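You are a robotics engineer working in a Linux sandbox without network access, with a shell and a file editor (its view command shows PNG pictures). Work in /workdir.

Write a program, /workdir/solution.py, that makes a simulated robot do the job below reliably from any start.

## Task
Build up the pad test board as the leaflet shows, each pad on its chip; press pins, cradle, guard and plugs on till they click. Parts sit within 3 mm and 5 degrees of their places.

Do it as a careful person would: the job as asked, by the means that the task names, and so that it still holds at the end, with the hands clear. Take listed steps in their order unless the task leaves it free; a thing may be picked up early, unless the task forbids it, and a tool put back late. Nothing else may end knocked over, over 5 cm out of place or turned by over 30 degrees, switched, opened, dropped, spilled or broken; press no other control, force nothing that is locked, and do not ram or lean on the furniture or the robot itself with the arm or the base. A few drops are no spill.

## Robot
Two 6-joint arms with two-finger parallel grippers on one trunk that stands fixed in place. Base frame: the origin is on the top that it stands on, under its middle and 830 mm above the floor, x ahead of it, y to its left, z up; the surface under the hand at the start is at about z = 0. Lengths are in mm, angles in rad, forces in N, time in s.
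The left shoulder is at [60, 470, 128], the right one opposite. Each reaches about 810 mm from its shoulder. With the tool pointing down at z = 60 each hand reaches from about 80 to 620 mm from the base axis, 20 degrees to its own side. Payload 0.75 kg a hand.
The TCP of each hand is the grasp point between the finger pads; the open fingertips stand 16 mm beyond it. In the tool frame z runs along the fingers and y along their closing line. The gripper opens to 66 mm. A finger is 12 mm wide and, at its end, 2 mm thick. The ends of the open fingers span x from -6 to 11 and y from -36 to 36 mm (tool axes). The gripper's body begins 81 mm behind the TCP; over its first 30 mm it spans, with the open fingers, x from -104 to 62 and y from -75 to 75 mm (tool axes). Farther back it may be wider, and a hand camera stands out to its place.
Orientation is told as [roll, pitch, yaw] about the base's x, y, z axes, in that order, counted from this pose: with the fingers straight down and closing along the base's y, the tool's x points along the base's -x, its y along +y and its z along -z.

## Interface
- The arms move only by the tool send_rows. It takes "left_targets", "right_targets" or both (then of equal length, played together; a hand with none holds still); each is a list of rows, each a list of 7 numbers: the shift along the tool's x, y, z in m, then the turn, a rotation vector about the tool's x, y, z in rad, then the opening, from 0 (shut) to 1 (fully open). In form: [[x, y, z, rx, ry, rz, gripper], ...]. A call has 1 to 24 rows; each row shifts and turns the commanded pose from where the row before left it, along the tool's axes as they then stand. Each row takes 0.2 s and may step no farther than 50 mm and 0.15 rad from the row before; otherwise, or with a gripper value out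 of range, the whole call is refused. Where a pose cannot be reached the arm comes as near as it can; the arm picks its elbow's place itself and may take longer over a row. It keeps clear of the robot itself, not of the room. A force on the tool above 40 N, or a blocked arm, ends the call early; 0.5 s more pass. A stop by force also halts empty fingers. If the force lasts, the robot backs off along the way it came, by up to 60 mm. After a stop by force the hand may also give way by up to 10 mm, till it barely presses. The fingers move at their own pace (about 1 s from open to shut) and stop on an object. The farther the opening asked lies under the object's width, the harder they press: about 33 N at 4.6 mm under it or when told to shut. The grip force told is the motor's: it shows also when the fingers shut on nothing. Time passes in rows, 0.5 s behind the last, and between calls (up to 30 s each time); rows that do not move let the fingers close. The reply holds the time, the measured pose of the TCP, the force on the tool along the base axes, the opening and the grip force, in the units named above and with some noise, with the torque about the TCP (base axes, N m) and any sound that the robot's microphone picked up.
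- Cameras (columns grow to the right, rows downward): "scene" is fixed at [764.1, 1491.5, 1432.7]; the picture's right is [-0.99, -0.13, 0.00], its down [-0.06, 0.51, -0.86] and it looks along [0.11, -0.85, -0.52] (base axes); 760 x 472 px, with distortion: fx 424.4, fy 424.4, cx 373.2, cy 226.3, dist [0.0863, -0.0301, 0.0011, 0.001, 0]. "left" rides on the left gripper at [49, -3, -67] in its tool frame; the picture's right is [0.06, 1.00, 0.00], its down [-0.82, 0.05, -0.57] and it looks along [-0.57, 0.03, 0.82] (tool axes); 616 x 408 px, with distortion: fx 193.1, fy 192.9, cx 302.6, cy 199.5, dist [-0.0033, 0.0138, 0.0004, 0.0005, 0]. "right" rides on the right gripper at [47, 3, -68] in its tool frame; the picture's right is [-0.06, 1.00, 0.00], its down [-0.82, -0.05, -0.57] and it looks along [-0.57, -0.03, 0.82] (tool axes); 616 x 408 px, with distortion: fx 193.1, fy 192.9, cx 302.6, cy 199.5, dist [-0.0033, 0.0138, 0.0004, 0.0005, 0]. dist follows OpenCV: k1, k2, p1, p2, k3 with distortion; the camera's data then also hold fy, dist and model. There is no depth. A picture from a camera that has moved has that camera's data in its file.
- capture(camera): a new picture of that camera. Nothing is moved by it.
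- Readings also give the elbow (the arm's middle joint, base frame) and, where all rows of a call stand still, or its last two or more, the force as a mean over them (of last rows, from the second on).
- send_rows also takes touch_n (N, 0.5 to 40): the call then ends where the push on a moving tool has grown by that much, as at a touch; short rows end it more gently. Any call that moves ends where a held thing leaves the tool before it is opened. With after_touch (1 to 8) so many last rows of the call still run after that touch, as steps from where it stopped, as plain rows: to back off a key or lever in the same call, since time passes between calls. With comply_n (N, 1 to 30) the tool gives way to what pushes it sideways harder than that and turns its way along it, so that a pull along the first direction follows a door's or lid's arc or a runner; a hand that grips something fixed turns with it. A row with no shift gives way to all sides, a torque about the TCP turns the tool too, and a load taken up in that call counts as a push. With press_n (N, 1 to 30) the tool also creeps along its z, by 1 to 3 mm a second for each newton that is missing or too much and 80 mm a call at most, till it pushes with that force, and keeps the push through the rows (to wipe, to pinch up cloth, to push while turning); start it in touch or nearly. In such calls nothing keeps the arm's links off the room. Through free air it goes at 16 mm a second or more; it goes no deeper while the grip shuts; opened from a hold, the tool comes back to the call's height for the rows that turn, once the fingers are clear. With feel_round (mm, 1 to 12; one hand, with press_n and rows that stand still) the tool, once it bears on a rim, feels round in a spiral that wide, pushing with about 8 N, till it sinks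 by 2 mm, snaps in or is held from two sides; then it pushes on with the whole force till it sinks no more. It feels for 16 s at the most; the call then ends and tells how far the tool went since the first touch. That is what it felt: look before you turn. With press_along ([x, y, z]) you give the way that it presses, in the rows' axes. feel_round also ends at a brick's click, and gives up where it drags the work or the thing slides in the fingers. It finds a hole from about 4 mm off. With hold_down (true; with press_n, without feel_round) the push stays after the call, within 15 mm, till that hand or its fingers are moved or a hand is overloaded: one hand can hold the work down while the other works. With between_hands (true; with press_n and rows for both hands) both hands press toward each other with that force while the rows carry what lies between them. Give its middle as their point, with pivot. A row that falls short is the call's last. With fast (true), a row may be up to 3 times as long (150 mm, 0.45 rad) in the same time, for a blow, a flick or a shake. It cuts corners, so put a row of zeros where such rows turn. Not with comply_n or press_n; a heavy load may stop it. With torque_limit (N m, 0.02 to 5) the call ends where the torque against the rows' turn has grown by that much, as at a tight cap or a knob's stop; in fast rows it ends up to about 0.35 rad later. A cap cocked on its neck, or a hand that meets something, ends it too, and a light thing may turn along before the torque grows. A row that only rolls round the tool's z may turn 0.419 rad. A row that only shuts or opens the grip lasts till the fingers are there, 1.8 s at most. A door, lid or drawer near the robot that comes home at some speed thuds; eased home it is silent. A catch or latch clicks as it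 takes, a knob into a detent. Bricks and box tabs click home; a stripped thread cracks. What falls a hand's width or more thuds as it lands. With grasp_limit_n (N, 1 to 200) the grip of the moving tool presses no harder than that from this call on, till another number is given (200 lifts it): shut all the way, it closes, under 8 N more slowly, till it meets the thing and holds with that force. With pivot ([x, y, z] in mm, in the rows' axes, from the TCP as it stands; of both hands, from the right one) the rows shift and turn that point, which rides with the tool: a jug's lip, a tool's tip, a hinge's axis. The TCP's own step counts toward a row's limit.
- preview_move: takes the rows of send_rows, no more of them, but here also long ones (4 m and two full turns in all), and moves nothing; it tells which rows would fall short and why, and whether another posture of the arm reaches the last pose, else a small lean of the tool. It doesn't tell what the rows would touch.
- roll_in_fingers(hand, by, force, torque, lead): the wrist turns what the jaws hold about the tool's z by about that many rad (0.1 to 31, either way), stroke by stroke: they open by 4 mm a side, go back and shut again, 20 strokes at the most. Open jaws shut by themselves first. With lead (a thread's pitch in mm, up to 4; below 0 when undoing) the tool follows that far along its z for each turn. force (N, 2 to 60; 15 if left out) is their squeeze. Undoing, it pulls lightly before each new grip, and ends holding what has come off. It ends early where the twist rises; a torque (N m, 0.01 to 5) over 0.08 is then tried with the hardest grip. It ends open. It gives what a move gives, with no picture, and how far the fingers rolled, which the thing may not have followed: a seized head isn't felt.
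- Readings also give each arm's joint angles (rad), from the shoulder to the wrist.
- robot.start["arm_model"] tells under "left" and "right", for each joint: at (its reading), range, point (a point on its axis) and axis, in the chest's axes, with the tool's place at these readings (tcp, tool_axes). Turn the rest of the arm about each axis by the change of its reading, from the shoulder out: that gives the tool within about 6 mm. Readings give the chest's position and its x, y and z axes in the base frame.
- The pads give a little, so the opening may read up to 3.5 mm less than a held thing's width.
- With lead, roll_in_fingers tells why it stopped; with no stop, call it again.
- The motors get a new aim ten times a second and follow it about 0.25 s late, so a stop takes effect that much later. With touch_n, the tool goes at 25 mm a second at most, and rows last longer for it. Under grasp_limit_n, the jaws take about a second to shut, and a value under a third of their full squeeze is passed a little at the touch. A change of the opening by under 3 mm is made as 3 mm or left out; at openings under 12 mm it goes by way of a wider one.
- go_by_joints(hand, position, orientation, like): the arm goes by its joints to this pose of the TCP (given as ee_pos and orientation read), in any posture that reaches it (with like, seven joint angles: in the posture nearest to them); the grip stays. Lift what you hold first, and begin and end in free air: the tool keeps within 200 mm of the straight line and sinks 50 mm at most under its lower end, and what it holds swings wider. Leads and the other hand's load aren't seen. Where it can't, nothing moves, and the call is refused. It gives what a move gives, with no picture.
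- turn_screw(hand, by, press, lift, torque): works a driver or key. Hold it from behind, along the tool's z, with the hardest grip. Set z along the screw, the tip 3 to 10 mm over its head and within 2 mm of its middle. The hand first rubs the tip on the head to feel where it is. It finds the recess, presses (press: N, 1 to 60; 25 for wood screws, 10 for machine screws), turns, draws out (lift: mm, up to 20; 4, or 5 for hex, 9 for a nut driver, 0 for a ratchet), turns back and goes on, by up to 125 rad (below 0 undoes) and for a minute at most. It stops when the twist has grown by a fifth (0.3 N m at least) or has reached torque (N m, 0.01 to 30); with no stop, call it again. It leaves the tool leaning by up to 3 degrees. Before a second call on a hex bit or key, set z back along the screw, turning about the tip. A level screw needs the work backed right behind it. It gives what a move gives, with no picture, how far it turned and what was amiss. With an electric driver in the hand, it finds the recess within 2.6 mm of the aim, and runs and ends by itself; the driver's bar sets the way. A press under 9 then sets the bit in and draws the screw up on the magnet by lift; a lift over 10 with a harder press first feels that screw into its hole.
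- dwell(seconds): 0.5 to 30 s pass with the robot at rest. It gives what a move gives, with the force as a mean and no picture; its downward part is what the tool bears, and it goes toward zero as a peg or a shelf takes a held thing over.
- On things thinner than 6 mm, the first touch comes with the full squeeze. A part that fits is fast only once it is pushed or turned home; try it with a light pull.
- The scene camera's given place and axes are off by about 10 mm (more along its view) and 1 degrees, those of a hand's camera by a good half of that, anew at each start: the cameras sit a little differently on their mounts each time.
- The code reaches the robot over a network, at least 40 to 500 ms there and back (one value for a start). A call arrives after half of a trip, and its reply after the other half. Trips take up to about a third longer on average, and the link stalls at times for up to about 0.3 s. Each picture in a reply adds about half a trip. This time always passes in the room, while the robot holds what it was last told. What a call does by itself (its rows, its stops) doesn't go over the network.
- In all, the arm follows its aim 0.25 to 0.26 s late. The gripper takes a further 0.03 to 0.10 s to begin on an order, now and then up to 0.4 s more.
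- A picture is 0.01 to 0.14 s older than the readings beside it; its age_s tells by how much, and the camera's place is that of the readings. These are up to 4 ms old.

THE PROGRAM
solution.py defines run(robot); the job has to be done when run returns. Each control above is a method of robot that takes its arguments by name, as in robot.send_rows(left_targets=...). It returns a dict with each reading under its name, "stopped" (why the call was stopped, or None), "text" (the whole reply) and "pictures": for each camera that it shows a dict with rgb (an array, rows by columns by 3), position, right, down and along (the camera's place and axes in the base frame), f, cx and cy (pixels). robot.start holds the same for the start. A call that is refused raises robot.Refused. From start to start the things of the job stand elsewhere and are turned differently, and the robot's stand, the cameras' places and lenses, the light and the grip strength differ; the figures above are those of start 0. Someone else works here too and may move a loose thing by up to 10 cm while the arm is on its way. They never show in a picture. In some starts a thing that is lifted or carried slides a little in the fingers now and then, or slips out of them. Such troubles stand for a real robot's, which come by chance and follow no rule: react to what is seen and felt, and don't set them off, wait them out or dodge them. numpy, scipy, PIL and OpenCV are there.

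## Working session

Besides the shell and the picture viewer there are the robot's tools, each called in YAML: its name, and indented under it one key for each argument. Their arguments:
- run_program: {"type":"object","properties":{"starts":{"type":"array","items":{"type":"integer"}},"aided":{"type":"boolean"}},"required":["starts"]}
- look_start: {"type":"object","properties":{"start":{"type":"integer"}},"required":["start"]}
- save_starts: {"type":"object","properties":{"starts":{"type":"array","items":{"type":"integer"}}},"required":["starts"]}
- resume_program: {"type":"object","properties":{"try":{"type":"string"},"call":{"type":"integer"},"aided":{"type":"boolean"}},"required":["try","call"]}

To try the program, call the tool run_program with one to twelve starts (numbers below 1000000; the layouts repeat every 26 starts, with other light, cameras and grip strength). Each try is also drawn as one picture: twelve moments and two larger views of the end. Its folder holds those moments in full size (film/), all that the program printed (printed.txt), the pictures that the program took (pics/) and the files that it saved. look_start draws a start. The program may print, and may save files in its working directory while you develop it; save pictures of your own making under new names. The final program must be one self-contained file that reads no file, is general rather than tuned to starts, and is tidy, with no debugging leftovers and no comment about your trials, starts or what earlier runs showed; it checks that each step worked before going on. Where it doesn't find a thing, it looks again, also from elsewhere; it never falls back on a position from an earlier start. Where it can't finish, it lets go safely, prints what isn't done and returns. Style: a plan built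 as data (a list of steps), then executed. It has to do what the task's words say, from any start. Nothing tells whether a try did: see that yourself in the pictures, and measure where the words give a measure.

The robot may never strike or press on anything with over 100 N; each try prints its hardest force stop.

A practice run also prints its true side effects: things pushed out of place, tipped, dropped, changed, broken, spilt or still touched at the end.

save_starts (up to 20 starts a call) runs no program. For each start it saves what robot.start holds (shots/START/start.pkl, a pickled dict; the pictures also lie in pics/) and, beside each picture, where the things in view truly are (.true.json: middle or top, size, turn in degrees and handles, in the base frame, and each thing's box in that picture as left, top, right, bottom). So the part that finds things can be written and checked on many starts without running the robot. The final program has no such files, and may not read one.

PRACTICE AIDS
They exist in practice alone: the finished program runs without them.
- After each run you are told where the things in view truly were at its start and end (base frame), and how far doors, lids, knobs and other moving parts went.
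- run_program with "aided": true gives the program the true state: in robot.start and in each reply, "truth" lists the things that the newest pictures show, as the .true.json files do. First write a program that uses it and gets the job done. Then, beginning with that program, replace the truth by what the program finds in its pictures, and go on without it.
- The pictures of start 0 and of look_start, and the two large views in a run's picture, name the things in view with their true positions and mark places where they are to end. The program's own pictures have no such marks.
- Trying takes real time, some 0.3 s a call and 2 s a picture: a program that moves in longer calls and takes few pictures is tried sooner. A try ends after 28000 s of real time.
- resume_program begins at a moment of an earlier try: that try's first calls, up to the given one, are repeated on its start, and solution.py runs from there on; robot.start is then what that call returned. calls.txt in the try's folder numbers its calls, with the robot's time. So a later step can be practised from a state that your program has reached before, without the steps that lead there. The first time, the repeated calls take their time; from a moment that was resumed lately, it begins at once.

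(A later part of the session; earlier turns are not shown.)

```bash
cd /workdir; cat src/e_qkinds.py src/f_arm.py src/g_calib.py
```

```text
FINGERTIP = np.array([3.5, 0, 16.4])
Hold = namedtuple("Hold", "pose cost")


def solids(*boxes):
    """Boxes that a hand must stay out of, each as x, y, length, width, bottom, top."""
    return np.array([[(x - l / 2, y - w / 2, low), (x + l / 2, y + w / 2, high)] for x, y, l, w, low, high in boxes])


def box_holds(top, floors):
    """Ways to hold a block by its sides, the fingertips reaching down to one of the floors."""
    holds = []
    for rank, floor in enumerate(floors):
        for tilt in np.array([0, 8, -8, 16, -16, 24, -24, 32, -32, 40, -40, 48, -48]) * DEG:
            rotation, middle = DOWNWARD @ turn("y", tilt)[:3, :3], (floor + top) / 2
            tip = middle * UP + rotation[:, 2] * (middle - floor - 4.9 * abs(np.sin(tilt))) / np.cos(tilt)
            holds.append(Hold(pose(rotation, tip - rotation @ FINGERTIP), 2 * tilt ** 2 + 0.5 * rank))
    return holds


def rod_holds(head):
    """Ways to hold a rod by its head, from along its axis to square to it."""
    holds = []
    for tilt in (0, 15, 30, 40, 45, 50, 55, 60, 70, 83, 97, 110, 120, 130):
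        for signed in {tilt, -tilt}:
            rotation = DOWNWARD @ turn("y", signed * DEG)[:3, :3]
            tip = head * UP + rotation[:, 2] * (4 if tilt > 20 else 5)
            holds.append(Hold(pose(rotation, tip - rotation @ FINGERTIP), 0))
    return holds


class Kind:
    """What all things of one sort share.

    levels are the heights of its plainest edges as it lies; paint is a word or a range of hues with their least
    saturation; turns tells how many turns about its upright leave it the same."""

    def __init__(self, name, draw, size, bulk=None, levels=(), paint=None, turns=1, width=0, holds=()):
        self.name, self.size, self.levels, self.paint = name, np.array(size), levels, paint
        self.width, self.holds, self.middle, self.round = width, holds, size[2] / 2 * UP, turns > 4
        self.solids = solids(*(bulk or [(0, 0, size[0], size[1], 0, size[2])]))
        self.turns = np.array([turn("z", 2 * np.pi * k / turns) for k in range(turns)])
        girth = np.sqrt(max(size))
        self.shape, self.sketch = draw(girth / 5), draw(girth / 2.2)
        self.rest = np.eye(4)


def pad_kind(name, thickness, paint):
    return Kind(name, lambda pitch: pad_shape(pitch, thickness), (24, 24, thickness),
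                levels=[14], paint=paint, turns=4, width=24, holds=box_holds(thickness, [0.3]))


def plug_kind(name, paint):
    kind = Kind(name, plug_shape, (13, 13, 32), [(0, 0, 12, 12, 10, 32), (0, 0, 3.8, 3.8, 0, 10)],
                levels=[6], paint=paint, turns=24, width=12.6, holds=rod_holds(23))
    kind.rest = shift(z=6.4) @ turn("y", 90 * DEG) @ shift(z=-21)
    return kind


BOARD = Kind("board", board_shape, (200, 116, 44), levels=[20], bulk=[
    (0, 0, 200, 116, 0, 19.6), (-36, 12, 26, 26, 0, 25.6), (0, 12, 26, 26, 0, 27.6), (36, 12, 26, 26, 0, 23.6),
    (-66, 12, 10, 46, 0, 31), (66, 12, 10, 46, 0, 31), (-74, 12, 6, 6, 0, 44), (74, 12, 6, 6, 0, 44),
    (-40, -39, 15, 15, 0, 31.7), (0, -39, 15, 15, 0, 31.7), (40, -39, 15, 15, 0, 31.7)])
SINK_TRAY = Kind("heat sink tray", lambda pitch: tray_shape(pitch, 230, 180, (-75, -25, 25, 75)), (230, 220, 26),
                 [(0, 0, 230, 220, 0, 8), (0, 88, 180, 22, 0, 26), *((x, -65, 20, 20, 0, 15) for x in (-65, 0, 65))],
                 levels=[6, 24])
FAN_TRAY = Kind("fan tray", lambda pitch: tray_shape(pitch, 260, 140, (-55, 0, 55)), (260, 220, 26),
                [(0, 0, 260, 220, 0, 8), (0, 88, 140, 22, 0, 26)], levels=[6, 24])
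LEAFLET = Kind("leaflet", leaflet_shape, (420, 193, 265), levels=[6, 264], bulk=[(0, 0, 430, 203, 0, 10)] + [
    (0, 6.4 * step - 12, 430, 178 - 12.8 * step, 0, 22.2 * (step + 1)) for step in range(12)])
SIGN = Kind("sign", sign_shape, (200, 90, 110), [(0, 0, 220, 110, 0, 60), (0, 0, 220, 65, 0, 120)],
            levels=[6, 110], paint=(20, 62, 0.4), turns=2)
POST = Kind("camera post", Shape, (100, 100, 800), [(0, 0, 100, 100, 0, 140), (0, 0, 80, 80, 0, 800)])

BLUE_PAD = pad_kind("blue pad", 6, (178, 225, 0.2))
PINK_PAD = pad_kind("pink pad", 4, (-55, 15, 0.12))
YELLOW_PAD = pad_kind("yellow pad", 8, (36, 66, 0.25))
SINK = Kind("heat sink", sink_shape, (164, 56, 30), [(0, 0, 164, 56, 0, 6), (0, 0, 90, 50, 0, 30)],
            levels=[6, 28], paint="pale", turns=2, width=50, holds=box_holds(30, [9, 16]))
PIN = Kind("pin", pin_shape, (14, 14, 42), [(0, 0, 13, 13, 30, 42), (0, 0, 9, 9, 15, 30), (0, 0, 3.6, 3.6, 0, 15)],
           levels=[6], paint="black", turns=24, width=13, holds=rod_holds(36))
PIN.rest = shift(z=6.8) @ turn("y", 83 * DEG) @ shift(z=-31)
CRADLE = Kind("cradle", cradle_shape, (97, 57, 23),
              levels=[21], paint=(185, 230, 0.25), turns=2, width=57, holds=box_holds(23, [4, 11]))
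FAN = Kind("fan", fan_shape, (40, 40, 20), levels=[21], paint="black", turns=4, width=40, holds=box_holds(20, [10]))
GUARD = Kind("guard", guard_shape, (92, 48, 15),
             levels=[14], paint="pale", turns=2, width=48, holds=box_holds(15, [3.5, 8.5]))
RED_PLUG = plug_kind("red plug", (-18, 10, 0.35))
WHITE_PLUG = plug_kind("white plug", "white")
ORANGE_PLUG = plug_kind("orange plug", (17, 62, 0.35))


# ---------------------------------------------------------------- arm control

OPEN = 66.0
PLAY = np.array([2.5, 15, 4, 2.5, 3, 3.5]) / 1000
SAG = np.array([0, -12, -9, 0, 0, 0]) / 1000
NOTICEABLE = np.array([0.5, 1.5, 0.7, 1.5, 1.5, 3]) / 1000


class Arm:
    """One arm: what it reads, what it was last told, and how both differ from the truth."""

    def __init__(self, robot, name):
        self.robot, self.name = robot, name
        self.told = Linkage(robot.start["arm_model"][name], robot.start["chest position"])
        self.link, self.width = copy.copy(self.told), OPEN
        self.mount = inverse(self.read(robot.start)) @ camera_pose(robot.start["pictures"][name])
        self.lens = self.mount
        self.aim, self.slack = self.q + SAG, np.zeros(6)

    def read(self, reply):
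        orientation = Rotation.from_euler("xyz", reply[self.name + "_orientation"]).as_matrix()
        tool = pose(orientation @ DOWNWARD, reply[self.name + "_ee_pos"])
        self.q = self.told.solve(tool)[0]
        self.opening = reply[self.name + "_opening"]
        self.force = np.array(reply[self.name + "_ft_force"])
        self.reply = reply
        return tool

    @property
    def tool(self):
        return self.link.forward(self.q)

    def send(self, aims, rest=0, **options):
        """Take the motors' aim through these joint angles, then rest; False if it was cut short."""
        steps = []
        for aim in aims:
            count = 1
            while True:
                poses = self.told.forward(np.linspace(self.aim, aim, count + 1))
                moves = np.array([to_twist(inverse(a) @ b) for a, b in zip(poses, poses[1:])])
                if norm(moves[:, :3], axis=1).max() < 48 and norm(moves[:, 3:], axis=1).max() < 0.145:
                    break
                count += 1
            steps.extend(moves)
            self.aim = aim
        rows = [[*(step[:3] / 1000).tolist(), *step[3:].tolist(), float(self.width / OPEN)]
                for step in steps + [np.zeros(6)] * rest]
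        for first in range(0, len(rows), 24):
            self.read(self.robot.send_rows(**{self.name + "_targets": rows[first:first + 24]}, **options))
            cut_short = self.reply["stopped"] or "out of reach" in self.reply["text"]
            if cut_short or "press_n" in options:
                self.aim, self.slack = self.q + SAG, np.zeros(6)
                return not cut_short
        return True

    def follow(self, path, rest=1, **options):
        """Go through joint angles, leading each joint by the play that its friction causes."""
        path = np.vstack([self.q, path])
        bias, slack, aims = self.aim - self.q - self.slack, self.slack, []
        for before, after in zip(path, path[1:]):
            slack = np.where(np.abs(after - before) > NOTICEABLE, np.sign(after - before) * PLAY, slack / 2)
            aims.append(after + bias + slack)
        done = self.send(aims, rest, **options)
        if done:
            short = np.where(np.abs(path[-1] - path[0]) > 0.05, -0.3 * slack, path[-1] - self.q)
            self.slack = np.clip(slack + short, -PLAY, PLAY)
            self.aim = self.q + SAG + np.clip(self.aim - self.q - SAG, -0.05, 0.05)
        return done

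    def line(self, target, pace=25.0, **options):
        """Move the tool straight to a pose, by pace mm a row."""
        return self.follow(self.link.solve(between(self.tool, target, pace))[0], **options)

    def settle(self, target, across=0.5, along=1.0, tries=8, point=(0, 0, 0)):
        """Creep until a point of the tool is where it belongs at the target pose."""
        for attempt in range(tries + 1):
            error = apply(target, point) - apply(self.tool, point)
            level = norm(to_twist(inverse(self.tool) @ target)[3:]) < 1.2 * DEG
            close = level and norm(error[:2]) < across and abs(error[2]) < along
            if close or attempt == tries:
                return close
            if level:
                levers = self.link.levers(self.q, apply(self.tool, point))[0][:3]
                step = np.r_[np.linalg.solve(levers.T, error), 0, 0, 0]
            else:
                step = self.link.solve(target)[0] - self.q
            if not self.follow([self.q + (0.8 if norm(error) < 3 else 1) * step]):
                return False

    def grip(self, width, **options):
        self.width = np.clip(width, 0, OPEN)
        return self.send([], 1, **options)

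    def look(self):
        self.read(self.robot.dwell(seconds=0.5))
        picture = self.robot.capture(camera=self.name)["pictures"][self.name]
        return Shot(picture, self, self.told.solve(camera_pose(picture) @ inverse(self.mount))[0])


# ---------------------------------------------------------------- calibration

def whitening(information, millimetres, degrees):
    """The matrix that scales a fit's error to unit noise, with an allowance for the model's flaws."""
    covariance = np.linalg.inv(information / 2 + 1e-9 * np.eye(6))
    return np.linalg.cholesky(np.linalg.inv(covariance + np.diag(spread(millimetres, degrees) ** 2))).T


def find_lens(arm, shots):
    """Place the camera on its hand from pictures of the fingers; True if they fit."""
    rng, arm.lens = np.random.default_rng(0), arm.mount
    views = []
    for shot in shots:
        view = copy.copy(shot)
        view.camera, view.free = np.eye(4), np.ones_like(shot.free)
        view.only = finger_shape(shot.opening)
        views.append(view)
    nominal, sigma = inverse(arm.mount), spread(8, 0.6)
    best = Fit(nominal, 0, 0, None)
    for attempt in range(300):
        start = nominal @ shift(*rng.normal(size=3) * min(attempt, 7))
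        fit = fit_shape(views, None, nominal, sigma, (10, 7, 4, 2.5, 1.5), start)
        best = max(best, fit, key=lambda f: f.score)
        if best.score > 0.85 and attempt > 5:
            break
    arm.lens = inverse(best.pose)
    arm.lens_fit = (arm.lens, whitening(best.information, 0.1, 0.05))
    return best.score > 0.6


def adjust(arms, sightings):
    """Set the arms' offsets, and the places of the things sighted, so that all sightings agree."""
    things = list(dict.fromkeys(thing for _, thing, _, _ in sightings))
    places = np.array([(*thing.pose[:2, 3], heading(thing.pose)) for thing in things])
    sigma = np.r_[[1.2] * 3, [3.5 * DEG] * 6, spread(8, 0.6), spread((4, 4, 2), (0.5, 0.5, 0.1))]
    sigma = np.r_[np.tile(sigma, len(arms)), np.tile((60, 60, 0.3), len(things))]
    groups = [[np.array(column) for column in zip(*(
        (shot.q, things.index(thing), seen, weight) for shot, thing, seen, weight in sightings if shot.arm is arm))]
        for arm in arms]

    def errors(x):
        result = [x / sigma]
        own, moves = np.split(x, [-3 * len(things)])
        for thing, (px, py, yaw) in zip(things, places + moves.reshape(-1, 3)):
            thing.pose = flat(px, py, 0, yaw)
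        poses = np.array([thing.pose for thing in things])
        for arm, group, values in zip(arms, groups, own.reshape(len(arms), -1)):
            arm.link.tip, arm.link.offsets = values[:3], values[3:9]
            arm.lens = arm.mount @ from_twist(values[9:15])
            arm.link.stand = arm.told.stand @ from_twist(values[15:])
            result.append(arm.lens_fit[1] @ to_twist(arm.lens @ inverse(arm.lens_fit[0])))
            if group:
                q, index, seen, weight = group
                miss = np.linalg.inv(arm.link.forward(q) @ arm.lens @ seen) @ poses[index]
                result.append(np.einsum("nij,nj->ni", weight, to_twist(miss)).ravel())
        return np.concatenate(result)

    start = [np.r_[arm.link.tip, arm.link.offsets, to_twist(inverse(arm.mount) @ arm.lens),
                   to_twist(inverse(arm.told.stand) @ arm.link.stand)] for arm in arms]
    errors(least_squares(errors, np.concatenate([*start, 0 * places.ravel()]), loss="soft_l1", f_scale=2,
                         x_scale=sigma, ftol=1e-5).x)


def best_fit(shots, kind, guesses, sigma, rng, tries, reach=5, enough=0.8):
    """The best fit from many starts around the guesses."""
    reaches = np.geomspace(reach, 1.5, 3 + int(reach / 3))
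    fits = []
    for attempt in range(tries):
        for guess in guesses:
            start = guess @ from_twist(rng.normal(size=6) * sigma * 0.6 * (attempt > 0))
            fits.append((fit_shape(shots, kind.sketch, guess, sigma, reaches, start), guess))
        fit, guess = max(fits, key=lambda pair: pair[0].score * min(1, pair[0].count / 25))
        if fit.score > enough:
            break
    return fit_shape(shots, kind.shape, guess, sigma, (2.5, 1.5, 1.5), fit.pose)


def sight(shot, thing, guesses, doubt, rng):
    """A sighting of a thing in one picture, for adjust; None if the thing doesn't show well."""
    fit = best_fit([shot], thing.kind, guesses, spread(doubt, doubt / 4), rng, int(doubt), 2 + doubt / 2, 0.65)
    if fit.score > 0.55 and fit.count > 0.3 * len(thing.kind.shape.points):
        return shot, thing, inverse(shot.camera) @ fit.pose, whitening(fit.information, 0.5, 0.25)


def green_patches(shot):
    """Poses of the board that would explain a green patch of its size in the picture."""
    green = np.uint8(colour_match((105, 175, 0.2), shot.smooth, 0) * shot.free > 0.5)
    guesses = []
    for contour in cv2.findContours(cv2.morphologyEx(green, cv2.MORPH_CLOSE, np.ones((5, 5))),
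                                    cv2.RETR_EXTERNAL, cv2.CHAIN_APPROX_SIMPLE)[0]:
        rays, eye = shot.rays(contour[:, 0]) @ shot.camera[:3, :3].T, shot.camera[:3, 3]
        if cv2.contourArea(contour) < 300 or unit(rays)[:, 2].max() > -0.3:
            continue
        middle, sides, angle = cv2.minAreaRect(np.float32(eye[:2] + rays[:, :2] * (19.6 - eye[2]) / rays[:, 2:]))
        if 145 < max(sides) < 225 and 75 < min(sides) < 130:
            guesses += [flat(*middle, 0, (angle + 90 * (sides[1] > sides[0]) + half) * DEG) for half in (0, 180)]
    return guesses
```

```bash
cd /workdir; cat src/h_bench.py src/i_plan.py src/j_scene.py
```

```text
# ---------------------------------------------------------------- keeping clear

REACH = 598.0
LOWEST = np.array([-2.0, -1.6, 0.3, -2.2, 0.25, -2.9])
HIGHEST = np.array([2.0, 1.17, 2.75, 2.2, 2.1, 2.9])


def lattice(*spans):
    """Points on a grid; each span is (from, to, count)."""
    return np.stack(np.meshgrid(*(np.linspace(*span) for span in spans)), -1).reshape(-1, len(spans))


def hand_points(opening):
    """Points on the skin of the gripper, in the tool's frame, and the room that each needs."""
    parts = [lattice((-30, 32, 4), (-75, 75, 9), (-110, -81, 2)),
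             lattice((32, 62, 3), (-13, 13, 3), (-95, -66, 3)),
             lattice((-108, -40, 4), (-25, 25, 3), (-150, -100, 3))]
    levels = (-80, -52, -27, -10, 16.4)
    for z in (16.4, 13, 9, 4, -3, -10, -18, -27, -39, -52, -66):
        back, front, thickness = (np.interp(z, levels, values) for values in (
            (-28, -28, -17, -11, -1.4), (32, 32, 21, 13.6, 8.4), (24, 24, 24, 13.7, 2)))
        layer = lattice((back, front, 3 if z > 0 else 5), (opening / 2, opening / 2 + thickness, 2), (z, z, 1))
        parts += [layer, layer * (1, -1, 1)]
    points = np.vstack(parts)
    return points, 0.05 * norm((points - FINGERTIP) * (1, 0, 1), axis=1)


def arm_balls(link, q):
    """Centres and radii of balls that enclose the arm, up to the gripper's motor."""
    elbow, wrist, tool, axes = link.chain(q)
    shoulder, tcp, across = link.stand[:3, 3], tool[..., :3, 3], axes[..., 1, :]
    centres = [shoulder + (elbow - shoulder) * share + side * across
               for share in np.linspace(0.4, 1, 9) for side in (-20, 20)]
    centres += [elbow + (wrist - elbow) * share for share in np.linspace(0.08, 1, 12)]
    centres += [wrist + (tcp - wrist) * share for share in (0.18, 0.36)]
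    return np.stack(centres, -2), np.r_[[28] * 18, 42, 38, [32] * 8, 42, 45, 48, 45]


def within_reach(q, distance):
    return (distance < REACH) & (q > LOWEST).all(-1) & (q < HIGHEST).all(-1)


def at_height(link, q, height):
    """The same postures with the tool at another height, drawn in where the reach ends."""
    tool = link.forward(q)
    tool[..., 2, 3] = height
    wrist = tool[..., :3, 3] - tool[..., :3, :3] @ (link.hand + link.tip) - link.stand[:3, 3]
    allowed = np.sqrt(np.maximum(REACH ** 2 - wrist[..., 2] ** 2, 1e4))
    tool[..., :2, 3] -= wrist[..., :2] * np.maximum(1 - allowed / norm(wrist[..., :2], axis=-1), 0)[..., None]
    return np.clip(q + wrap(link.solve(tool)[0] - q), np.minimum(q, LOWEST), np.maximum(q, HIGHEST))


class Thing:
    def __init__(self, kind, where):
        self.kind, self.pose = kind, where

    @property
    def centre(self):
        return apply(self.pose, self.kind.middle)


def gaps(solids, where, points, margins):
    """For each set of points (n, k, 3): its least distance from the boxes, up to 60 mm."""
    low, high = solids[:, 0].min(0), solids[:, 1].max(0)
    squares = np.square(points - apply(where, (low + high) / 2)).sum(-1)
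    rows, columns = np.nonzero(squares < np.square(norm(high - low) / 2 + margins + 60))
    local = apply(inverse(where), points[rows, columns])[:, None]
    outside = np.maximum(solids[:, 0] - local, local - solids[:, 1])
    distance = norm(np.maximum(outside, 0), axis=2) + np.minimum(outside.max(2), 0)
    least = np.full(len(points), 60.0)
    np.minimum.at(least, rows, distance.min(1) - margins[columns])
    return least


class Bench:
    """All that is known to stand on the bench, and ways for an arm to pass it."""

    def __init__(self, arms):
        self.arms, self.things = arms, []

    def level(self, points):
        """The height of the ground, bare top or tray, under each point."""
        height = np.zeros(points.shape[:-1])
        for thing in self.things:
            if thing.kind in (SINK_TRAY, FAN_TRAY):
                height[(np.abs(apply(inverse(thing.pose), points)) < thing.kind.size / 2)[..., :2].all(-1)] = 8
        return height

    def room(self, arm, q, opening, but=(), load=None):
        """For each posture (rows) the gap to the top, the other arm and each thing (columns)."""
        q = np.atleast_2d(q)
        skin, margins = hand_points(opening)
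        if load is not None:
            skin, margins = np.vstack([skin, load]), np.r_[margins, np.zeros(len(load))]
        tool = arm.link.forward(q)
        balls, radii = arm_balls(arm.link, q)
        points = np.concatenate([skin @ np.swapaxes(tool[:, :3, :3], 1, 2) + tool[:, None, :3, 3], balls], 1)
        margins = np.r_[margins, radii]
        other, = (each for each in self.arms if each is not arm)
        balls, radii = arm_balls(other.link, other.q)
        balls = np.vstack([balls[::3], other.link.stand[:3, 3] - 50 * UP, apply(other.tool, (0, 0, -70))])
        radii = np.r_[radii[::3] + 35, 110, 110][:, None]
        obstacles = [(np.stack([balls - radii, balls + radii], 1), np.eye(4))]
        obstacles += [(thing.kind.solids, thing.pose) for thing in self.things if thing not in but]
        return np.transpose([(points[..., 2] - margins).min(1)]
                            + [gaps(*obstacle, points, margins) for obstacle in obstacles])

    def route(self, arm, goal, but=(), load=None):
        """Joint angles to goal that keep a gap above all that lies on the way; None if there are none."""
        link, opening = arm.link, max(arm.opening, arm.width)
        tucked = [np.r_[end[0], -0.3, 1.9, 0, 1.5, end[5]] for end in (arm.q, goal)]
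        tall = [False, True] + [thing.kind.size[2] > 100 for thing in self.things if thing not in but]
        best = None
        for corners in ([arm.q, goal], [arm.q, *tucked, goal]):
            legs = []
            for start, end in zip(corners, corners[1:]):
                length = np.abs((end - start) * (550, 550, 450, 250, 250, 170)).max()
                legs.append(np.linspace(start, end, int(length / 20) + 2))
            flat_way = np.vstack(legs)
            ends = link.forward(flat_way[[0, -1]])[:, 2, 3]
            gap = np.where(tall, 6, np.clip(4 * len(flat_way), 8, 45 if load is None else 20))
            height, tight = np.full(len(flat_way), ends.min()), np.arange(len(flat_way))
            while len(tight) and height.max() < 430:
                postures = at_height(link, flat_way[tight], height[tight])
                lack = (gap - self.room(arm, postures, opening, but, load)).max(1)
                tight = tight[lack > 0]
                height[tight] += lack[lack > 0] + 4
            if len(tight):
                continue
            height[[0, -1]] = np.maximum(height[[0, -1]], ends)
            index = np.arange(len(height))
            height = (height - 20 * np.maximum(np.abs(index[:, None] - index) - 1, 0)).max(1)
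            rise = np.linspace(ends[0], height[0], int((height[0] - ends[0]) / 20) + 2)[1:-1]
            fall = np.linspace(height[-1], ends[1], int((height[-1] - ends[1]) / 15) + 2)[1:-1]
            way = at_height(link, flat_way[np.r_[0 * rise, index, 0 * fall - 1].astype(int)], np.r_[rise, height, fall])
            room = self.room(arm, way, opening, but, load)
            if (room > np.minimum(room[[0, -1]].min(0), gap / 2) - 2).all():
                if best is None or height.max() < best[0] - 80:
                    best = height.max(), np.vstack([way, goal])
                if height.max() < ends.max() + 120:
                    break

    def views(self, arm, point, distance, rng, lean=45, but=()):
        """Free postures that show the point from about that distance, and how steeply each looks."""
        angles = rng.uniform((-180, -lean, -lean / 2), (180, lean / 2, lean / 2), (300, 3))
        tools = np.tile(np.eye(4), (len(angles), 1, 1))
        tools[:, :3, :3] = Rotation.from_euler("ZYX", angles, degrees=True).as_matrix() @ DOWNWARD
        sights = distance * tools[:, :3, :3] @ unit(np.array([-0.12, 0, 1]))
        tools[:, :3, 3] = point - sights - tools[:, :3, :3] @ arm.lens[:3, 3]
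        q, reach = arm.link.solve(tools)
        good = np.flatnonzero(within_reach(q, reach + 10))
        if len(good):
            good = good[self.room(arm, q[good], OPEN).min(1) > 15]
        lines = point - sights[:, None] * np.linspace(0.2, 1, 25)[:, None]
        for thing in self.things:
            if len(good) and thing not in but:
                good = good[gaps(thing.kind.solids, thing.pose, lines[good], np.zeros(25)) > 10]
        return q[good], -sights[good, 2] / distance


# ---------------------------------------------------------------- plan views

class PlanView:
    """Many pictures laid over each other, as if seen from straight above."""

    def __init__(self, shots, low, high, step, bench):
        self.shots, self.low, self.step, self.layers = shots, np.array(low, float), step, {}
        self.screens = [thing for thing in bench.things if thing.kind in (LEAFLET, SIGN)]
        x, y = (np.arange(self.low[k] + 3.5 * step, high[k] + 4 * step, 8 * step) for k in (0, 1))
        self.ground = np.stack([*np.meshgrid(x, y), np.zeros((len(y), len(x)))], -1)
        self.ground[..., 2] = ndimage.uniform_filter(bench.level(self.ground), 2)

    def layer(self, height):
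        """The colours and the edges (doubled direction times clearness) of what lies that high over the ground."""
        if height not in self.layers:
            total = np.zeros((*np.multiply(self.ground.shape[:2], 8), 6), np.float32)
            for shot in self.shots:
                self._add(total, shot, self.ground + height * UP)
            total[..., :5] /= total[..., 5:] + 1e-4
            self.layers[height] = total[..., :3], total[..., 3:5]
        return self.layers[height]

    def _add(self, total, shot, knots):
        pixels, sight = shot.project(knots), shot.camera[:3, 3] - knots
        distance = norm(sight, axis=-1)
        seen = shot.shows(pixels) & (sight[..., 2] > 0.45 * distance)
        for thing in self.screens:
            back = inverse(thing.pose)
            seen[seen] &= ~thing.kind.shape.hides(apply(back, shot.camera[:3, 3]), apply(back, knots[seen]), -12)
        if not seen.any():
            return
        rows, columns = (slice(k.min(), k.max() + 1) for k in np.nonzero(seen))
        weight = (seen * (sight[..., 2] / distance) ** 4 * (300 / distance) ** 2)[rows, columns]
        grid = cv2.resize(pixels[rows, columns].astype(np.float32), None, fx=8, fy=8)
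        weight = np.maximum(2 * cv2.resize(np.float32(weight > 0), None, fx=8, fy=8) - 1, 0) * cv2.resize(
            np.float32(weight), None, fx=8, fy=8)
        weight *= cv2.remap(np.uint8(shot.free), grid, None, cv2.INTER_NEAREST)
        colour = cv2.remap(shot.smooth, grid, None, cv2.INTER_LINEAR, borderMode=cv2.BORDER_REPLICATE)
        dx, dy = (cv2.Sobel(colour, -1, k, 1 - k, scale=1 / 8) for k in (1, 0))
        mean = np.full((1, 3), 1 / 3)
        xx, yy, xy = (cv2.transform(product, mean) for product in (dx * dx, dy * dy, dx * dy))
        clear = weight / (xx + yy + np.square(0.03 * (cv2.transform(colour, mean) + 25)))
        total[8 * rows.start:8 * rows.stop, 8 * columns.start:8 * columns.stop] += np.dstack(
            [colour * weight[..., None], (xx - yy) * clear, 2 * xy * clear, weight])

    def search(self, kind, rest, count):
        """The poses, best first, at which a thing that lies as rest tells would explain the edges."""
        points, tangents = kind.shape.outline(apply(inverse(rest), 5000 * UP))
        points, tangents = apply(rest, points), tangents @ rest[:3, :3].T
        points, tangents = (each[np.abs(tangents[:, 2]) < 0.6] for each in (points, tangents))
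        levels = np.array(kind.levels)[np.abs(points[:, 2:] - kind.levels).argmin(1)]
        radius = int(norm(points[:, :2], axis=1).max() / self.step) + 2
        sweep = 2 * np.pi / (1 if kind.round else len(kind.turns))
        yaws = np.linspace(0, sweep, int(sweep * radius / 2.5) + 1, endpoint=False)
        best, which = -np.ones(self.layer(levels[0])[1].shape[:2], np.float32), 0
        for index, yaw in enumerate(yaws):
            cells = np.rint(apply(turn("z", yaw), points)[:, 1::-1] / self.step).astype(int) + radius
            doubled = 2 * (np.arctan2(tangents[:, 1], tangents[:, 0]) + yaw) + np.pi
            score = 0
            for level in kind.levels:
                for channel, wave in enumerate((np.cos, np.sin)):
                    kernel = np.zeros((2 * radius + 1,) * 2, np.float32)
                    np.add.at(kernel, tuple(cells[levels == level].T), wave(doubled[levels == level]) / len(points))
                    score = score + cv2.filter2D(self.layer(level)[1][..., channel], -1, kernel,
                                                 borderType=cv2.BORDER_CONSTANT)
            which, best = np.where(score > best, index, which), np.maximum(score, best)
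        if kind.paint:
            best *= likeness(kind, self.layer(kind.levels[0])[0], self.step)
        peaks = np.argwhere(best == ndimage.maximum_filter(best, int(np.clip(kind.size[1] / 2, 14, 45) / self.step) | 1))
        found = []
        for row, column in peaks[np.argsort(-best[tuple(peaks.T)])][:count]:
            x, y = self.low + self.step * np.array([column, row])
            found.append((best[row, column], flat(x, y, self.ground[row // 8, column // 8, 2], yaws[which[row, column]]) @ rest))
        return found


def ramp(value, low, high):
    return np.clip((value - low) / (high - low), 0, 1)


def colour_match(paint, colour, surround):
    """How well colours (rows, columns, rgb) suit a paint, from 0 to 1, given the brightness around them."""
    hue, saturation, value = np.moveaxis(cv2.cvtColor(np.float32(colour), cv2.COLOR_RGB2HSV), -1, 0)
    if paint == "black":
        return ramp(value / (surround + 1), 0.95, 0.6) * ramp(saturation, 0.45, 0.3)
    if paint == "pale":
        return ramp(value / (surround + 1), 0.6, 0.85) * ramp(saturation, 0.3, 0.2)
    if paint == "white":
        return ramp(value / (surround + 1), 0.85, 1.05) * ramp(saturation, 0.3, 0.2)
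    first, last, least = paint
    astray = np.abs(wrap((hue - (first + last) / 2) * DEG)) / DEG - (last - first) / 2
    return ramp(astray, 8, 0) * ramp(saturation, least / 2, least)


def likeness(kind, colour, step):
    surround = cv2.medianBlur(np.uint8(colour.max(2)), int(70 / step) | 1)
    return colour_match(kind.paint, cv2.GaussianBlur(colour, (0, 0), min(kind.size[1] / 5, 14) / step), surround + 0.0)


# ---------------------------------------------------------------- finding things

class Unfinished(Exception):
    """Something went wrong; its text tells what."""


WORKSPACE = np.array([(-80, -620), (900, 620)])


class Scene(Bench):
    """The bench, and what the pictures tell about the things on it."""

    def __init__(self, arms):
        super().__init__(arms)
        self.rng = np.random.default_rng(0)
        self.things.append(Thing(POST, np.eye(4)))
        self.board = None

    def of(self, *kinds):
        return [thing for thing in self.things if thing.kind in kinds]

    def screen(self, shots, *but):
        """Tell the pictures which things stand in the view."""
        for shot in shots:
            shot.blockers = [(thing.kind.shape, thing.pose) for thing in self.things if thing not in but]
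        return shots

    def find_board(self, shots):
        """Find the board in pictures whose cameras are only roughly known; True if both arms saw it."""
        board = Thing(BOARD, None)
        sightings = [sight(shot, board, guesses, 14, self.rng) for shot in shots if (guesses := green_patches(shot))]
        sightings = [each for each in sightings if each]
        if not sightings:
            return False
        poses = np.array([shot.camera @ seen for shot, _, seen, _ in sightings])
        agree = (norm(poses[:, None, :2, 3] - poses[:, :2, 3], axis=2) < 130) & (poses[:, :2, 0] @ poses[:, :2, 0].T > 0.8)
        board.pose = poses[agree.sum(1).argmax()]
        sightings = [each for each, good in zip(sightings, agree[agree.sum(1).argmax()]) if good]
        self.things = [thing for thing in self.things if thing is not self.board] + [board]
        self.board = board
        adjust(self.arms, sightings)
        return len({shot.arm for shot, _, _, _ in sightings}) == len(self.arms)

    def calibrate(self, shots, doubts):
        """Refine the arms' models on the board and the trays, which lie within doubt mm of where they seem."""
        for doubt in doubts:
            for shot in shots:
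                shot.refresh()
            sightings = [sight(self.screen([shot], thing)[0], thing, [thing.pose], doubt, self.rng)
                         for thing in self.of(BOARD, SINK_TRAY, FAN_TRAY) for shot in shots
                         if self.share_seen(shot, thing) > 0.4]
            if any(sightings):
                adjust(self.arms, [each for each in sightings if each])
        for shot in shots:
            shot.refresh()

    def share_seen(self, shot, thing):
        """How much of a thing's outline the picture shows from near enough."""
        line = shot.camera[:3, 3] - thing.centre
        if norm(line) > 650 or line[2] < 0.45 * norm(line):
            return 0
        whole = thing.kind.sketch.outline(apply(inverse(thing.pose), shot.camera[:3, 3]))[0]
        return len(self.screen([shot], thing)[0].outline(thing.kind.sketch, thing.pose)[0]) / len(whole)

    def find_furniture(self, shots):
        """Find the leaflet, the signs and the trays."""
        self.things = self.of(POST, BOARD)
        wide = PlanView(shots, (-250, -780), (920, 780), 5, self)
        self.things += [Thing(SIGN, where) for score, where in wide.search(SIGN, np.eye(4), 1) if score > 0.25]
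        self.pick_out(shots, wide, LEAFLET, 14)
        close = PlanView(shots, *WORKSPACE, 3.5, self)
        for kind in (SINK_TRAY, FAN_TRAY):
            self.pick_out(shots, close, kind, 4)

    def pick_out(self, shots, plan, kind, count):
        """Add the likeliest of the places for a large thing that stands on the top."""
        sigma, self_same = spread((12, 12, 0.01), (0.01, 0.01, 3)), []
        self.screen(shots)
        for score, where in plan.search(kind, np.eye(4), count):
            if all(norm(where[:2, 3] - thing.pose[:2, 3]) > 130 for thing in self.things):
                fit = fit_shape(shots, kind.sketch, where, sigma, (10, 7, 5, 3))
                self_same.append((fit.score * min(1, fit.count / 100) + score / 3, fit.pose))
        if self_same:
            score, where = max(self_same, key=lambda pair: pair[0])
            self.scores[kind] = score, sorted(p[0] for p in self_same)[-2:][0]
            if score > 0.4:
                self.things.append(Thing(kind, where))
    scores = {}
```

```bash
cd /workdir; cat devlib.py p1.py x/s1.py; cat show.py
```

```text
import glob,os
_src=''.join(open(f).read() for f in sorted(glob.glob('/workdir/src/*.py')))
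exec(compile(_src,'SRC','exec'))
import pickle
from dev import zoom,save,pics,camT
def draw(shot,items,sc=3,box=None,grid=0):
    px=[shot.project(apply(w,shot.outline(s,w)[0])) for s,w in items]
    if box is None:
        a=np.vstack(px); 
        if len(a)==0: a=np.array([[0,0],[616,408]])
        box=(max(0,int(a[:,0].min())-15),max(0,int(a[:,1].min())-15),min(616,int(a[:,0].max())+15),min(408,int(a[:,1].max())+15))
    o=zoom(shot.rgb,box,sc,grid)
    for p in px:
        for u,v in p: cv2.circle(o,(int(((u-box[0]+.5)*sc-.5)*8),int(((v-box[1]+.5)*sc-.5)*8)),8,(255,0,255),-1,cv2.LINE_AA,3)
    return o
def fit_params(make,par,free,views,reaches=(4,3,2,1.5,1.5),sigma=None,verbose=True):
    """views: list of [shot,pose]; joint fit of params and per-view poses"""
    par=dict(par)
    for reach in reaches:
        base=make(par); alts=[make({**par,k:par[k]+1e-3}) for k in free]
        J=[];O=[];W=[]; n=len(free)+6*len(views)
        for i,(shot,w) in enumerate(views):
            tc=inverse(shot.camera)@w; eye=inverse(tc)[:3,3]
            pts,tan=base.edges(eye); ok=~base.hides(eye,pts)&shot.shows(shot.pixels(apply(tc,pts)))
            px,nr=shot.normals(tc,pts[ok],tan[ok]); off,st=shot.crossings(px,nr,reach)
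            j=np.zeros((ok.sum(),n))
            for k,a in enumerate(alts):
                q=a.edges(eye)[0]
                if len(q)!=len(pts): continue
                j[:,k]=((shot.pixels(apply(tc,q[ok]))-px)*nr).sum(1)/1e-3
            for k,s in enumerate(np.eye(6)*1e-4): j[:,len(free)+6*i+k]=((shot.pixels(apply(tc@from_twist(s),pts[ok]))-px)*nr).sum(1)/1e-4
            J.append(j);O.append(off);W.append(np.clip((st-.015)/.05,0,1))
        J=np.vstack(J);O=np.concatenate(O);W=np.concatenate(W); x=np.zeros(n)
        D=np.diag(np.r_[np.ones(len(free))*.3,np.tile(1/np.square(spread(30,10) if sigma is None else sigma),len(views))])
        for s in(1,.6,.4,.3,.3):
            w=W/(1+((O-J@x)/max(s*reach,.5))**2)**2; H=J.T@(J*w[:,None])+D; x=np.linalg.solve(H,J.T@(w*O))
        for k,name in enumerate(free): par[name]+=x[k]
        for i,v in enumerate(views): v[1]=v[1]@from_twist(x[len(free)+6*i:][:6])
    sd=np.sqrt(np.diag(np.linalg.inv(H)))*.5
    if verbose: print(' '.join(f'{k}={par[k]:.2f}({sd[i]:.2f})' for i,k in enumerate(free)), 'score',(W*np.exp(-.5*((O-J@x)/.7)**2)).mean())
    return par
def unpack(d):
    s=Shot.__new__(Shot); s.__dict__.update(d); s.smooth=cv2.GaussianBlur(s.rgb.astype(np.float32),(0,0),.6); s.blockers=[]; return s
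def crop(s,P,half,size=300,gamma=.6,upright=True):
    """virtual camera aimed at P, upright"""
    C=s.camera[:3,3]; z=unit(np.array(P)-C); x=unit(np.cross(z,UP)); y=np.cross(z,x); g=np.linspace(-half,half,size)
    X=np.array(P)+g[None,:,None]*x+g[:,None,None]*y
    o=cv2.remap(s.rgb,s.project(X).astype(np.float32),None,cv2.INTER_CUBIC)
    return (255*(o/255.)**gamma).astype(np.uint8)
np.set_printoptions(linewidth=200,suppress=True,precision=2)
class _R: pass
def load(run,calibrated=True):
    d=pickle.load(open(glob.glob(f'/workdir/runs/{run}/data.pkl')[-1],'rb')); r=_R(); r.start=d['start']
    arms={h:Arm(r,h) for h in('left','right')}
    for a,(l,lens,lf) in zip(arms.values(),d['cal']):
        a.lens_fit=lf; a.lens=lf[0]
        if calibrated: a.link.__dict__.update(l); a.lens=lens
    shots=[]
    for l in d['log']:
        a=arms[l['hand']]; a.opening=l['opening']; p=dict(l['picture']); p['rgb']=cv2.imdecode(p['rgb'],1)
        s=Shot(p,a,l['q']); s.tag=l['tag']; s.at=l.get('at'); s.truth=l['truth']; shots.append(s)
    d['truth']=[t for t in d['truth'] if 'size' in t]; d['arms']=list(arms.values()); d['shots']=shots; d['robot']=r
    return d
def true(d,name): return [t for t in d['truth'] if t['name']==name]
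def ortho(s,W,z,half,res=1,grid=20):
    g=np.arange(-half,half,res); X=np.stack([*np.meshgrid(g,-g),np.full((len(g),)*2,z)],-1); px=s.project(apply(W,X))
    o=cv2.remap(s.rgb,px.astype(np.float32),None,cv2.INTER_CUBIC); o[~s.shows(px,0)]//=3
    if grid:
        for v in np.arange(-(half//grid)*grid,half,grid):
            p=int((v+half)/res); cv2.line(o,(p,0),(p,6),(255,255,0)); cv2.line(o,(0,p),(6,p),(255,255,0))
            if v%(2*grid)==0: cv2.putText(o,str(int(v)),(p-10,18),0,.35,(255,255,0)); cv2.putText(o,str(int(-v)),(8,p+4),0,.35,(255,255,0))
    return o
ALL=[os.path.basename(os.path.dirname(f)) for f in sorted(glob.glob('/workdir/runs/01[89]_*/data.pkl'),key=lambda f:int(f.split('start')[1].split('/')[0]))]
KINDS={k.name:k for k in list(globals().values()) if isinstance(k,Kind)}
def scene(r):
    d=load(r); things,cal=pickle.load(open('/workdir/v/big.pkl','rb'))[r]; sc=Scene(d['arms'])
    for a,(l,lens,lf) in zip(sc.arms,cal): a.link.__dict__.update(l); a.lens=lens; a.q=np.array([-0.09,-0.22,1.48,0,1.78,-0.35])
    for s in d['shots']: s.refresh()
    sc.things=[Thing(KINDS[n],w) for n,w in things]; sc.board=sc.of(BOARD)[0]; return d,sc
from devlib import *
import time,sys
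from multiprocessing import Pool
cv2.setNumThreads(1)
NM={BOARD:'pad test board',LEAFLET:'test board leaflet',SIGN:'table sign',SINK_TRAY:'heat sink board',FAN_TRAY:'fan board'}
def rep(d,sc):
    o=''
    for k in NM:
        th=sc.of(k); tr=true(d,NM[k])
        o+=f' {k.name[:2]}'+('-' if not th else '?' if not tr else f"{norm(th[0].pose[:2,3]-tr[0]['centre'][:2]):.0f}")+(f'({sc.scores[k][0]*100:.0f})' if k in sc.scores else '')
    return o
def one(r):
    d=load(r,False); S=[s for s in d['shots'] if s.tag=='survey']; sc=Scene(d['arms']); t0=time.time(); line=r[9:]
    ok=sc.find_board(S); line+='' if ok else ' ONEARM'
    sc.calibrate(S,(8,)); sc.find_furniture(S); line+=rep(d,sc)+f' {time.time()-t0:.0f}s |'
    S=[s for s in d['shots'] if s.tag in('survey','board','fan board','heat sink board')]
    sc.calibrate(S,(8,3)); sc.find_furniture(S); line+=rep(d,sc)+f' {time.time()-t0:.0f}s'
    print(line,flush=True)
    return r,([(t.kind.name,t.pose) for t in sc.things],[(a.link.__dict__,a.lens,a.lens_fit) for a in sc.arms])
if __name__=='__main__':
    pickle.dump(dict(Pool(2).map(one,ALL,1)),open('v/big.pkl','wb'))


import pickle
np.set_printoptions(linewidth=200,suppress=True,precision=2)
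SURVEY=[(-5,300,320,5,20),(40,270,330,0,-30),(90,250,330,0,-20),(72,440,310,5,30),(58,500,310,20,-10),(40,440,310,5,-40),(35,570,310,35,0),(18,480,310,15,40),(10,570,310,35,-10),(-5,450,310,10,-30)]
def survey_pose(a,az,rad,z,tilt,yaw):
    return shift(*a.link.stand[:2,3])@turn('z',az*DEG*a.link.side)@shift(rad,0,z)@turn('y',-tilt*DEG)@turn('z',yaw*DEG*a.link.side)@pose(DOWNWARD)
def run(robot):
    arms=[Arm(robot,h) for h in('left','right')]; bench=Bench(arms); rng=np.random.default_rng(0); LOG=[]; T=[t for t in robot.start['truth'] if 'size' in t]; S=[]
    cap=robot.capture
    class R:
        def __getattr__(s,k): return getattr(robot,k)
        def capture(s,**k):
            r=cap(**k); s.last=r
            for t in r.get('truth') or []:
                if 'size' in t and not any(u['name']==t['name'] and norm(np.subtract(u['centre'],t['centre']))<6 for u in T): T.append(t)
            return r
    r=R()
    for a in arms: a.robot=r
    def look(a,tag):
        s=a.look(); p=dict(r.last['pictures'][a.name]); p['rgb']=cv2.imencode('.png',p['rgb'])[1]; LOG.append(dict(tag=tag,hand=a.name,q=s.q,opening=s.opening,picture=p,truth=r.last.get('truth'))); return s
    def go(a,q,rest=1):
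        w=bench.route(a,q)
        if w is None: print('NOROUTE'); return False
        ok=a.follow(w,rest)
        if not ok: print('CUT',a.name,a.tool[:3,3],a.reply['text'].split('\n')[0][:150],a.reply['stopped'])
        return ok
    park=lambda a:go(a,a.link.solve(survey_pose(a,*SURVEY[0]))[0])
    bench.things.append(Thing(POST,np.eye(4)))
    try:
        for a in arms: a.follow(np.linspace(a.q,at_height(a.link,a.q,max(320,a.tool[2,3])),6)[1:],0)
        def sweep(a,v):
            q=a.link.solve(survey_pose(a,*v))[0]; n=int(np.abs(q-a.q).max()/.1)+2
            if not a.follow(at_height(a.link,np.linspace(a.q,q,n+1)[1:],v[2]),1): print('CUT',v,a.reply['text'][:200])
        for a in arms: sweep(a,SURVEY[0])
        for a in arms:
            a.grip(20); F=[look(a,'fingers')]; a.grip(66)
            for k,v in enumerate(SURVEY):
                if k: sweep(a,v)
                s=look(a,'survey')
                if k==0: F.append(s)
            if not find_lens(a,F): print('LENS')
            sweep(a,SURVEY[0])
        for t in T:
            if t['name'] in('test board leaflet','table sign'): bench.things.append(Thing(LEAFLET if 'leaf' in t['name'] else SIGN,flat(*t['centre'][:2],0,t['yaw']*DEG)))
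        bench.things+=[Thing(Kind('x',Shape,(1400,1400,60)),shift(800,0,0))]; t=[t for t in T if t['name']=='pad test board'][0]; B=flat(*t['centre'][:2],0,t['yaw']*DEG)
        for a in arms:
            for k in range(8):
                q,steep=bench.views(a,B[:3,3],rng.uniform(230,340),rng,50,bench.things[-1:])
                if not len(q): q,steep=bench.views(a,B[:3,3],400,rng,60,bench.things[-1:])
                if not len(q): print('noview'); continue
                go(a,q[0]); s=look(a,'board'); best=fit_shape([s],BOARD.sketch,B,spread(20,5),(10,8,6,4,3,2,1.5))
                for j in range(150):
                    if best.score>.6: break
                    g=s.camera@from_twist(rng.normal(size=6)*spread(5,2.5))@inverse(s.camera)@B
                    f=fit_shape([s],BOARD.sketch,g,spread(20,5),(10,8,6,4,3,2,1.5))
                    if f.score>best.score and f.count>100: best=f
                f=fit_shape([s],BOARD.shape,best.pose,spread(20,5),(3,2,1.5,1.5))
                if f.score>.55: S.append((s,inverse(s.camera)@f.pose,whitening(f.information,.5,.25))); adjust(arms,S,B)
            park(a)
        B=adjust(arms,S,B); print(len(S),B[:2,3]-t['centre'][:2])
        bench.things[-1]=Thing(Kind('x',Shape,(1400,1400,38)),shift(800,0,0)); low=bench.things[-1:]
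        for a in arms:
            for t in sorted(T,key=lambda t:t['centre'][0]):
                c=np.array(t['centre'],float)
                if t['name'] in('test board leaflet','table sign','pad test board') or (c[1]>0)!=(a.name=='left') or norm(c[:2])>1000: continue
                d=260 if 'board' in t['name'] else 190 if t['size'][0]>60 else 160
                q,steep=bench.views(a,c,d,rng,45,low)
                if not len(q): q,steep=bench.views(a,c,d+70,rng,60,low)
                if not len(q): print('noview',t['name']); continue
                k=np.argmin(np.abs(q-a.q).max(1)*.1-steep); 
                if not go(a,q[k]): continue
                look(a,t['name']); LOG[-1]['at']=c
                for side in(40,-40):
                    q2,d2=a.link.solve(a.tool@shift(0,side,0))
                    if within_reach(q2,d2) and bench.room(a,q2,OPEN).min()>12: a.follow([q2]); look(a,t['name']+' 2'); LOG[-1]['at']=c; break
            park(a)
    finally:
        pickle.dump(dict(start=robot.start,log=LOG,truth=T,B=B,cal=[(a.link.__dict__,a.lens,a.lens_fit) for a in arms]),open('data.pkl','wb'))
import sys,cv2,numpy as np
# show.py out scale rot cols crop files...
out=sys.argv[1]; sc=float(sys.argv[2]); rot=int(sys.argv[3]); cols=int(sys.argv[4]); crop=sys.argv[5]
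ims=[]
for f in sys.argv[6:]:
    im=cv2.imread(f)
    if crop!='-':
        a,b,c,d=map(int,crop.split(',')); im=im[b:d,a:c]
    im=cv2.resize(im,None,fx=sc,fy=sc,interpolation=cv2.INTER_CUBIC)
    if rot: im=im[::-1,::-1].copy()
    cv2.putText(im,f.split('/')[-1][:-4],(5,18),0,0.6,(0,0,255),2)
    ims.append(im)
while len(ims)%cols: ims.append(ims[0]*0)
cv2.imwrite(out,np.vstack([np.hstack(ims[i:i+cols]) for i in range(0,len(ims),cols)]))
```

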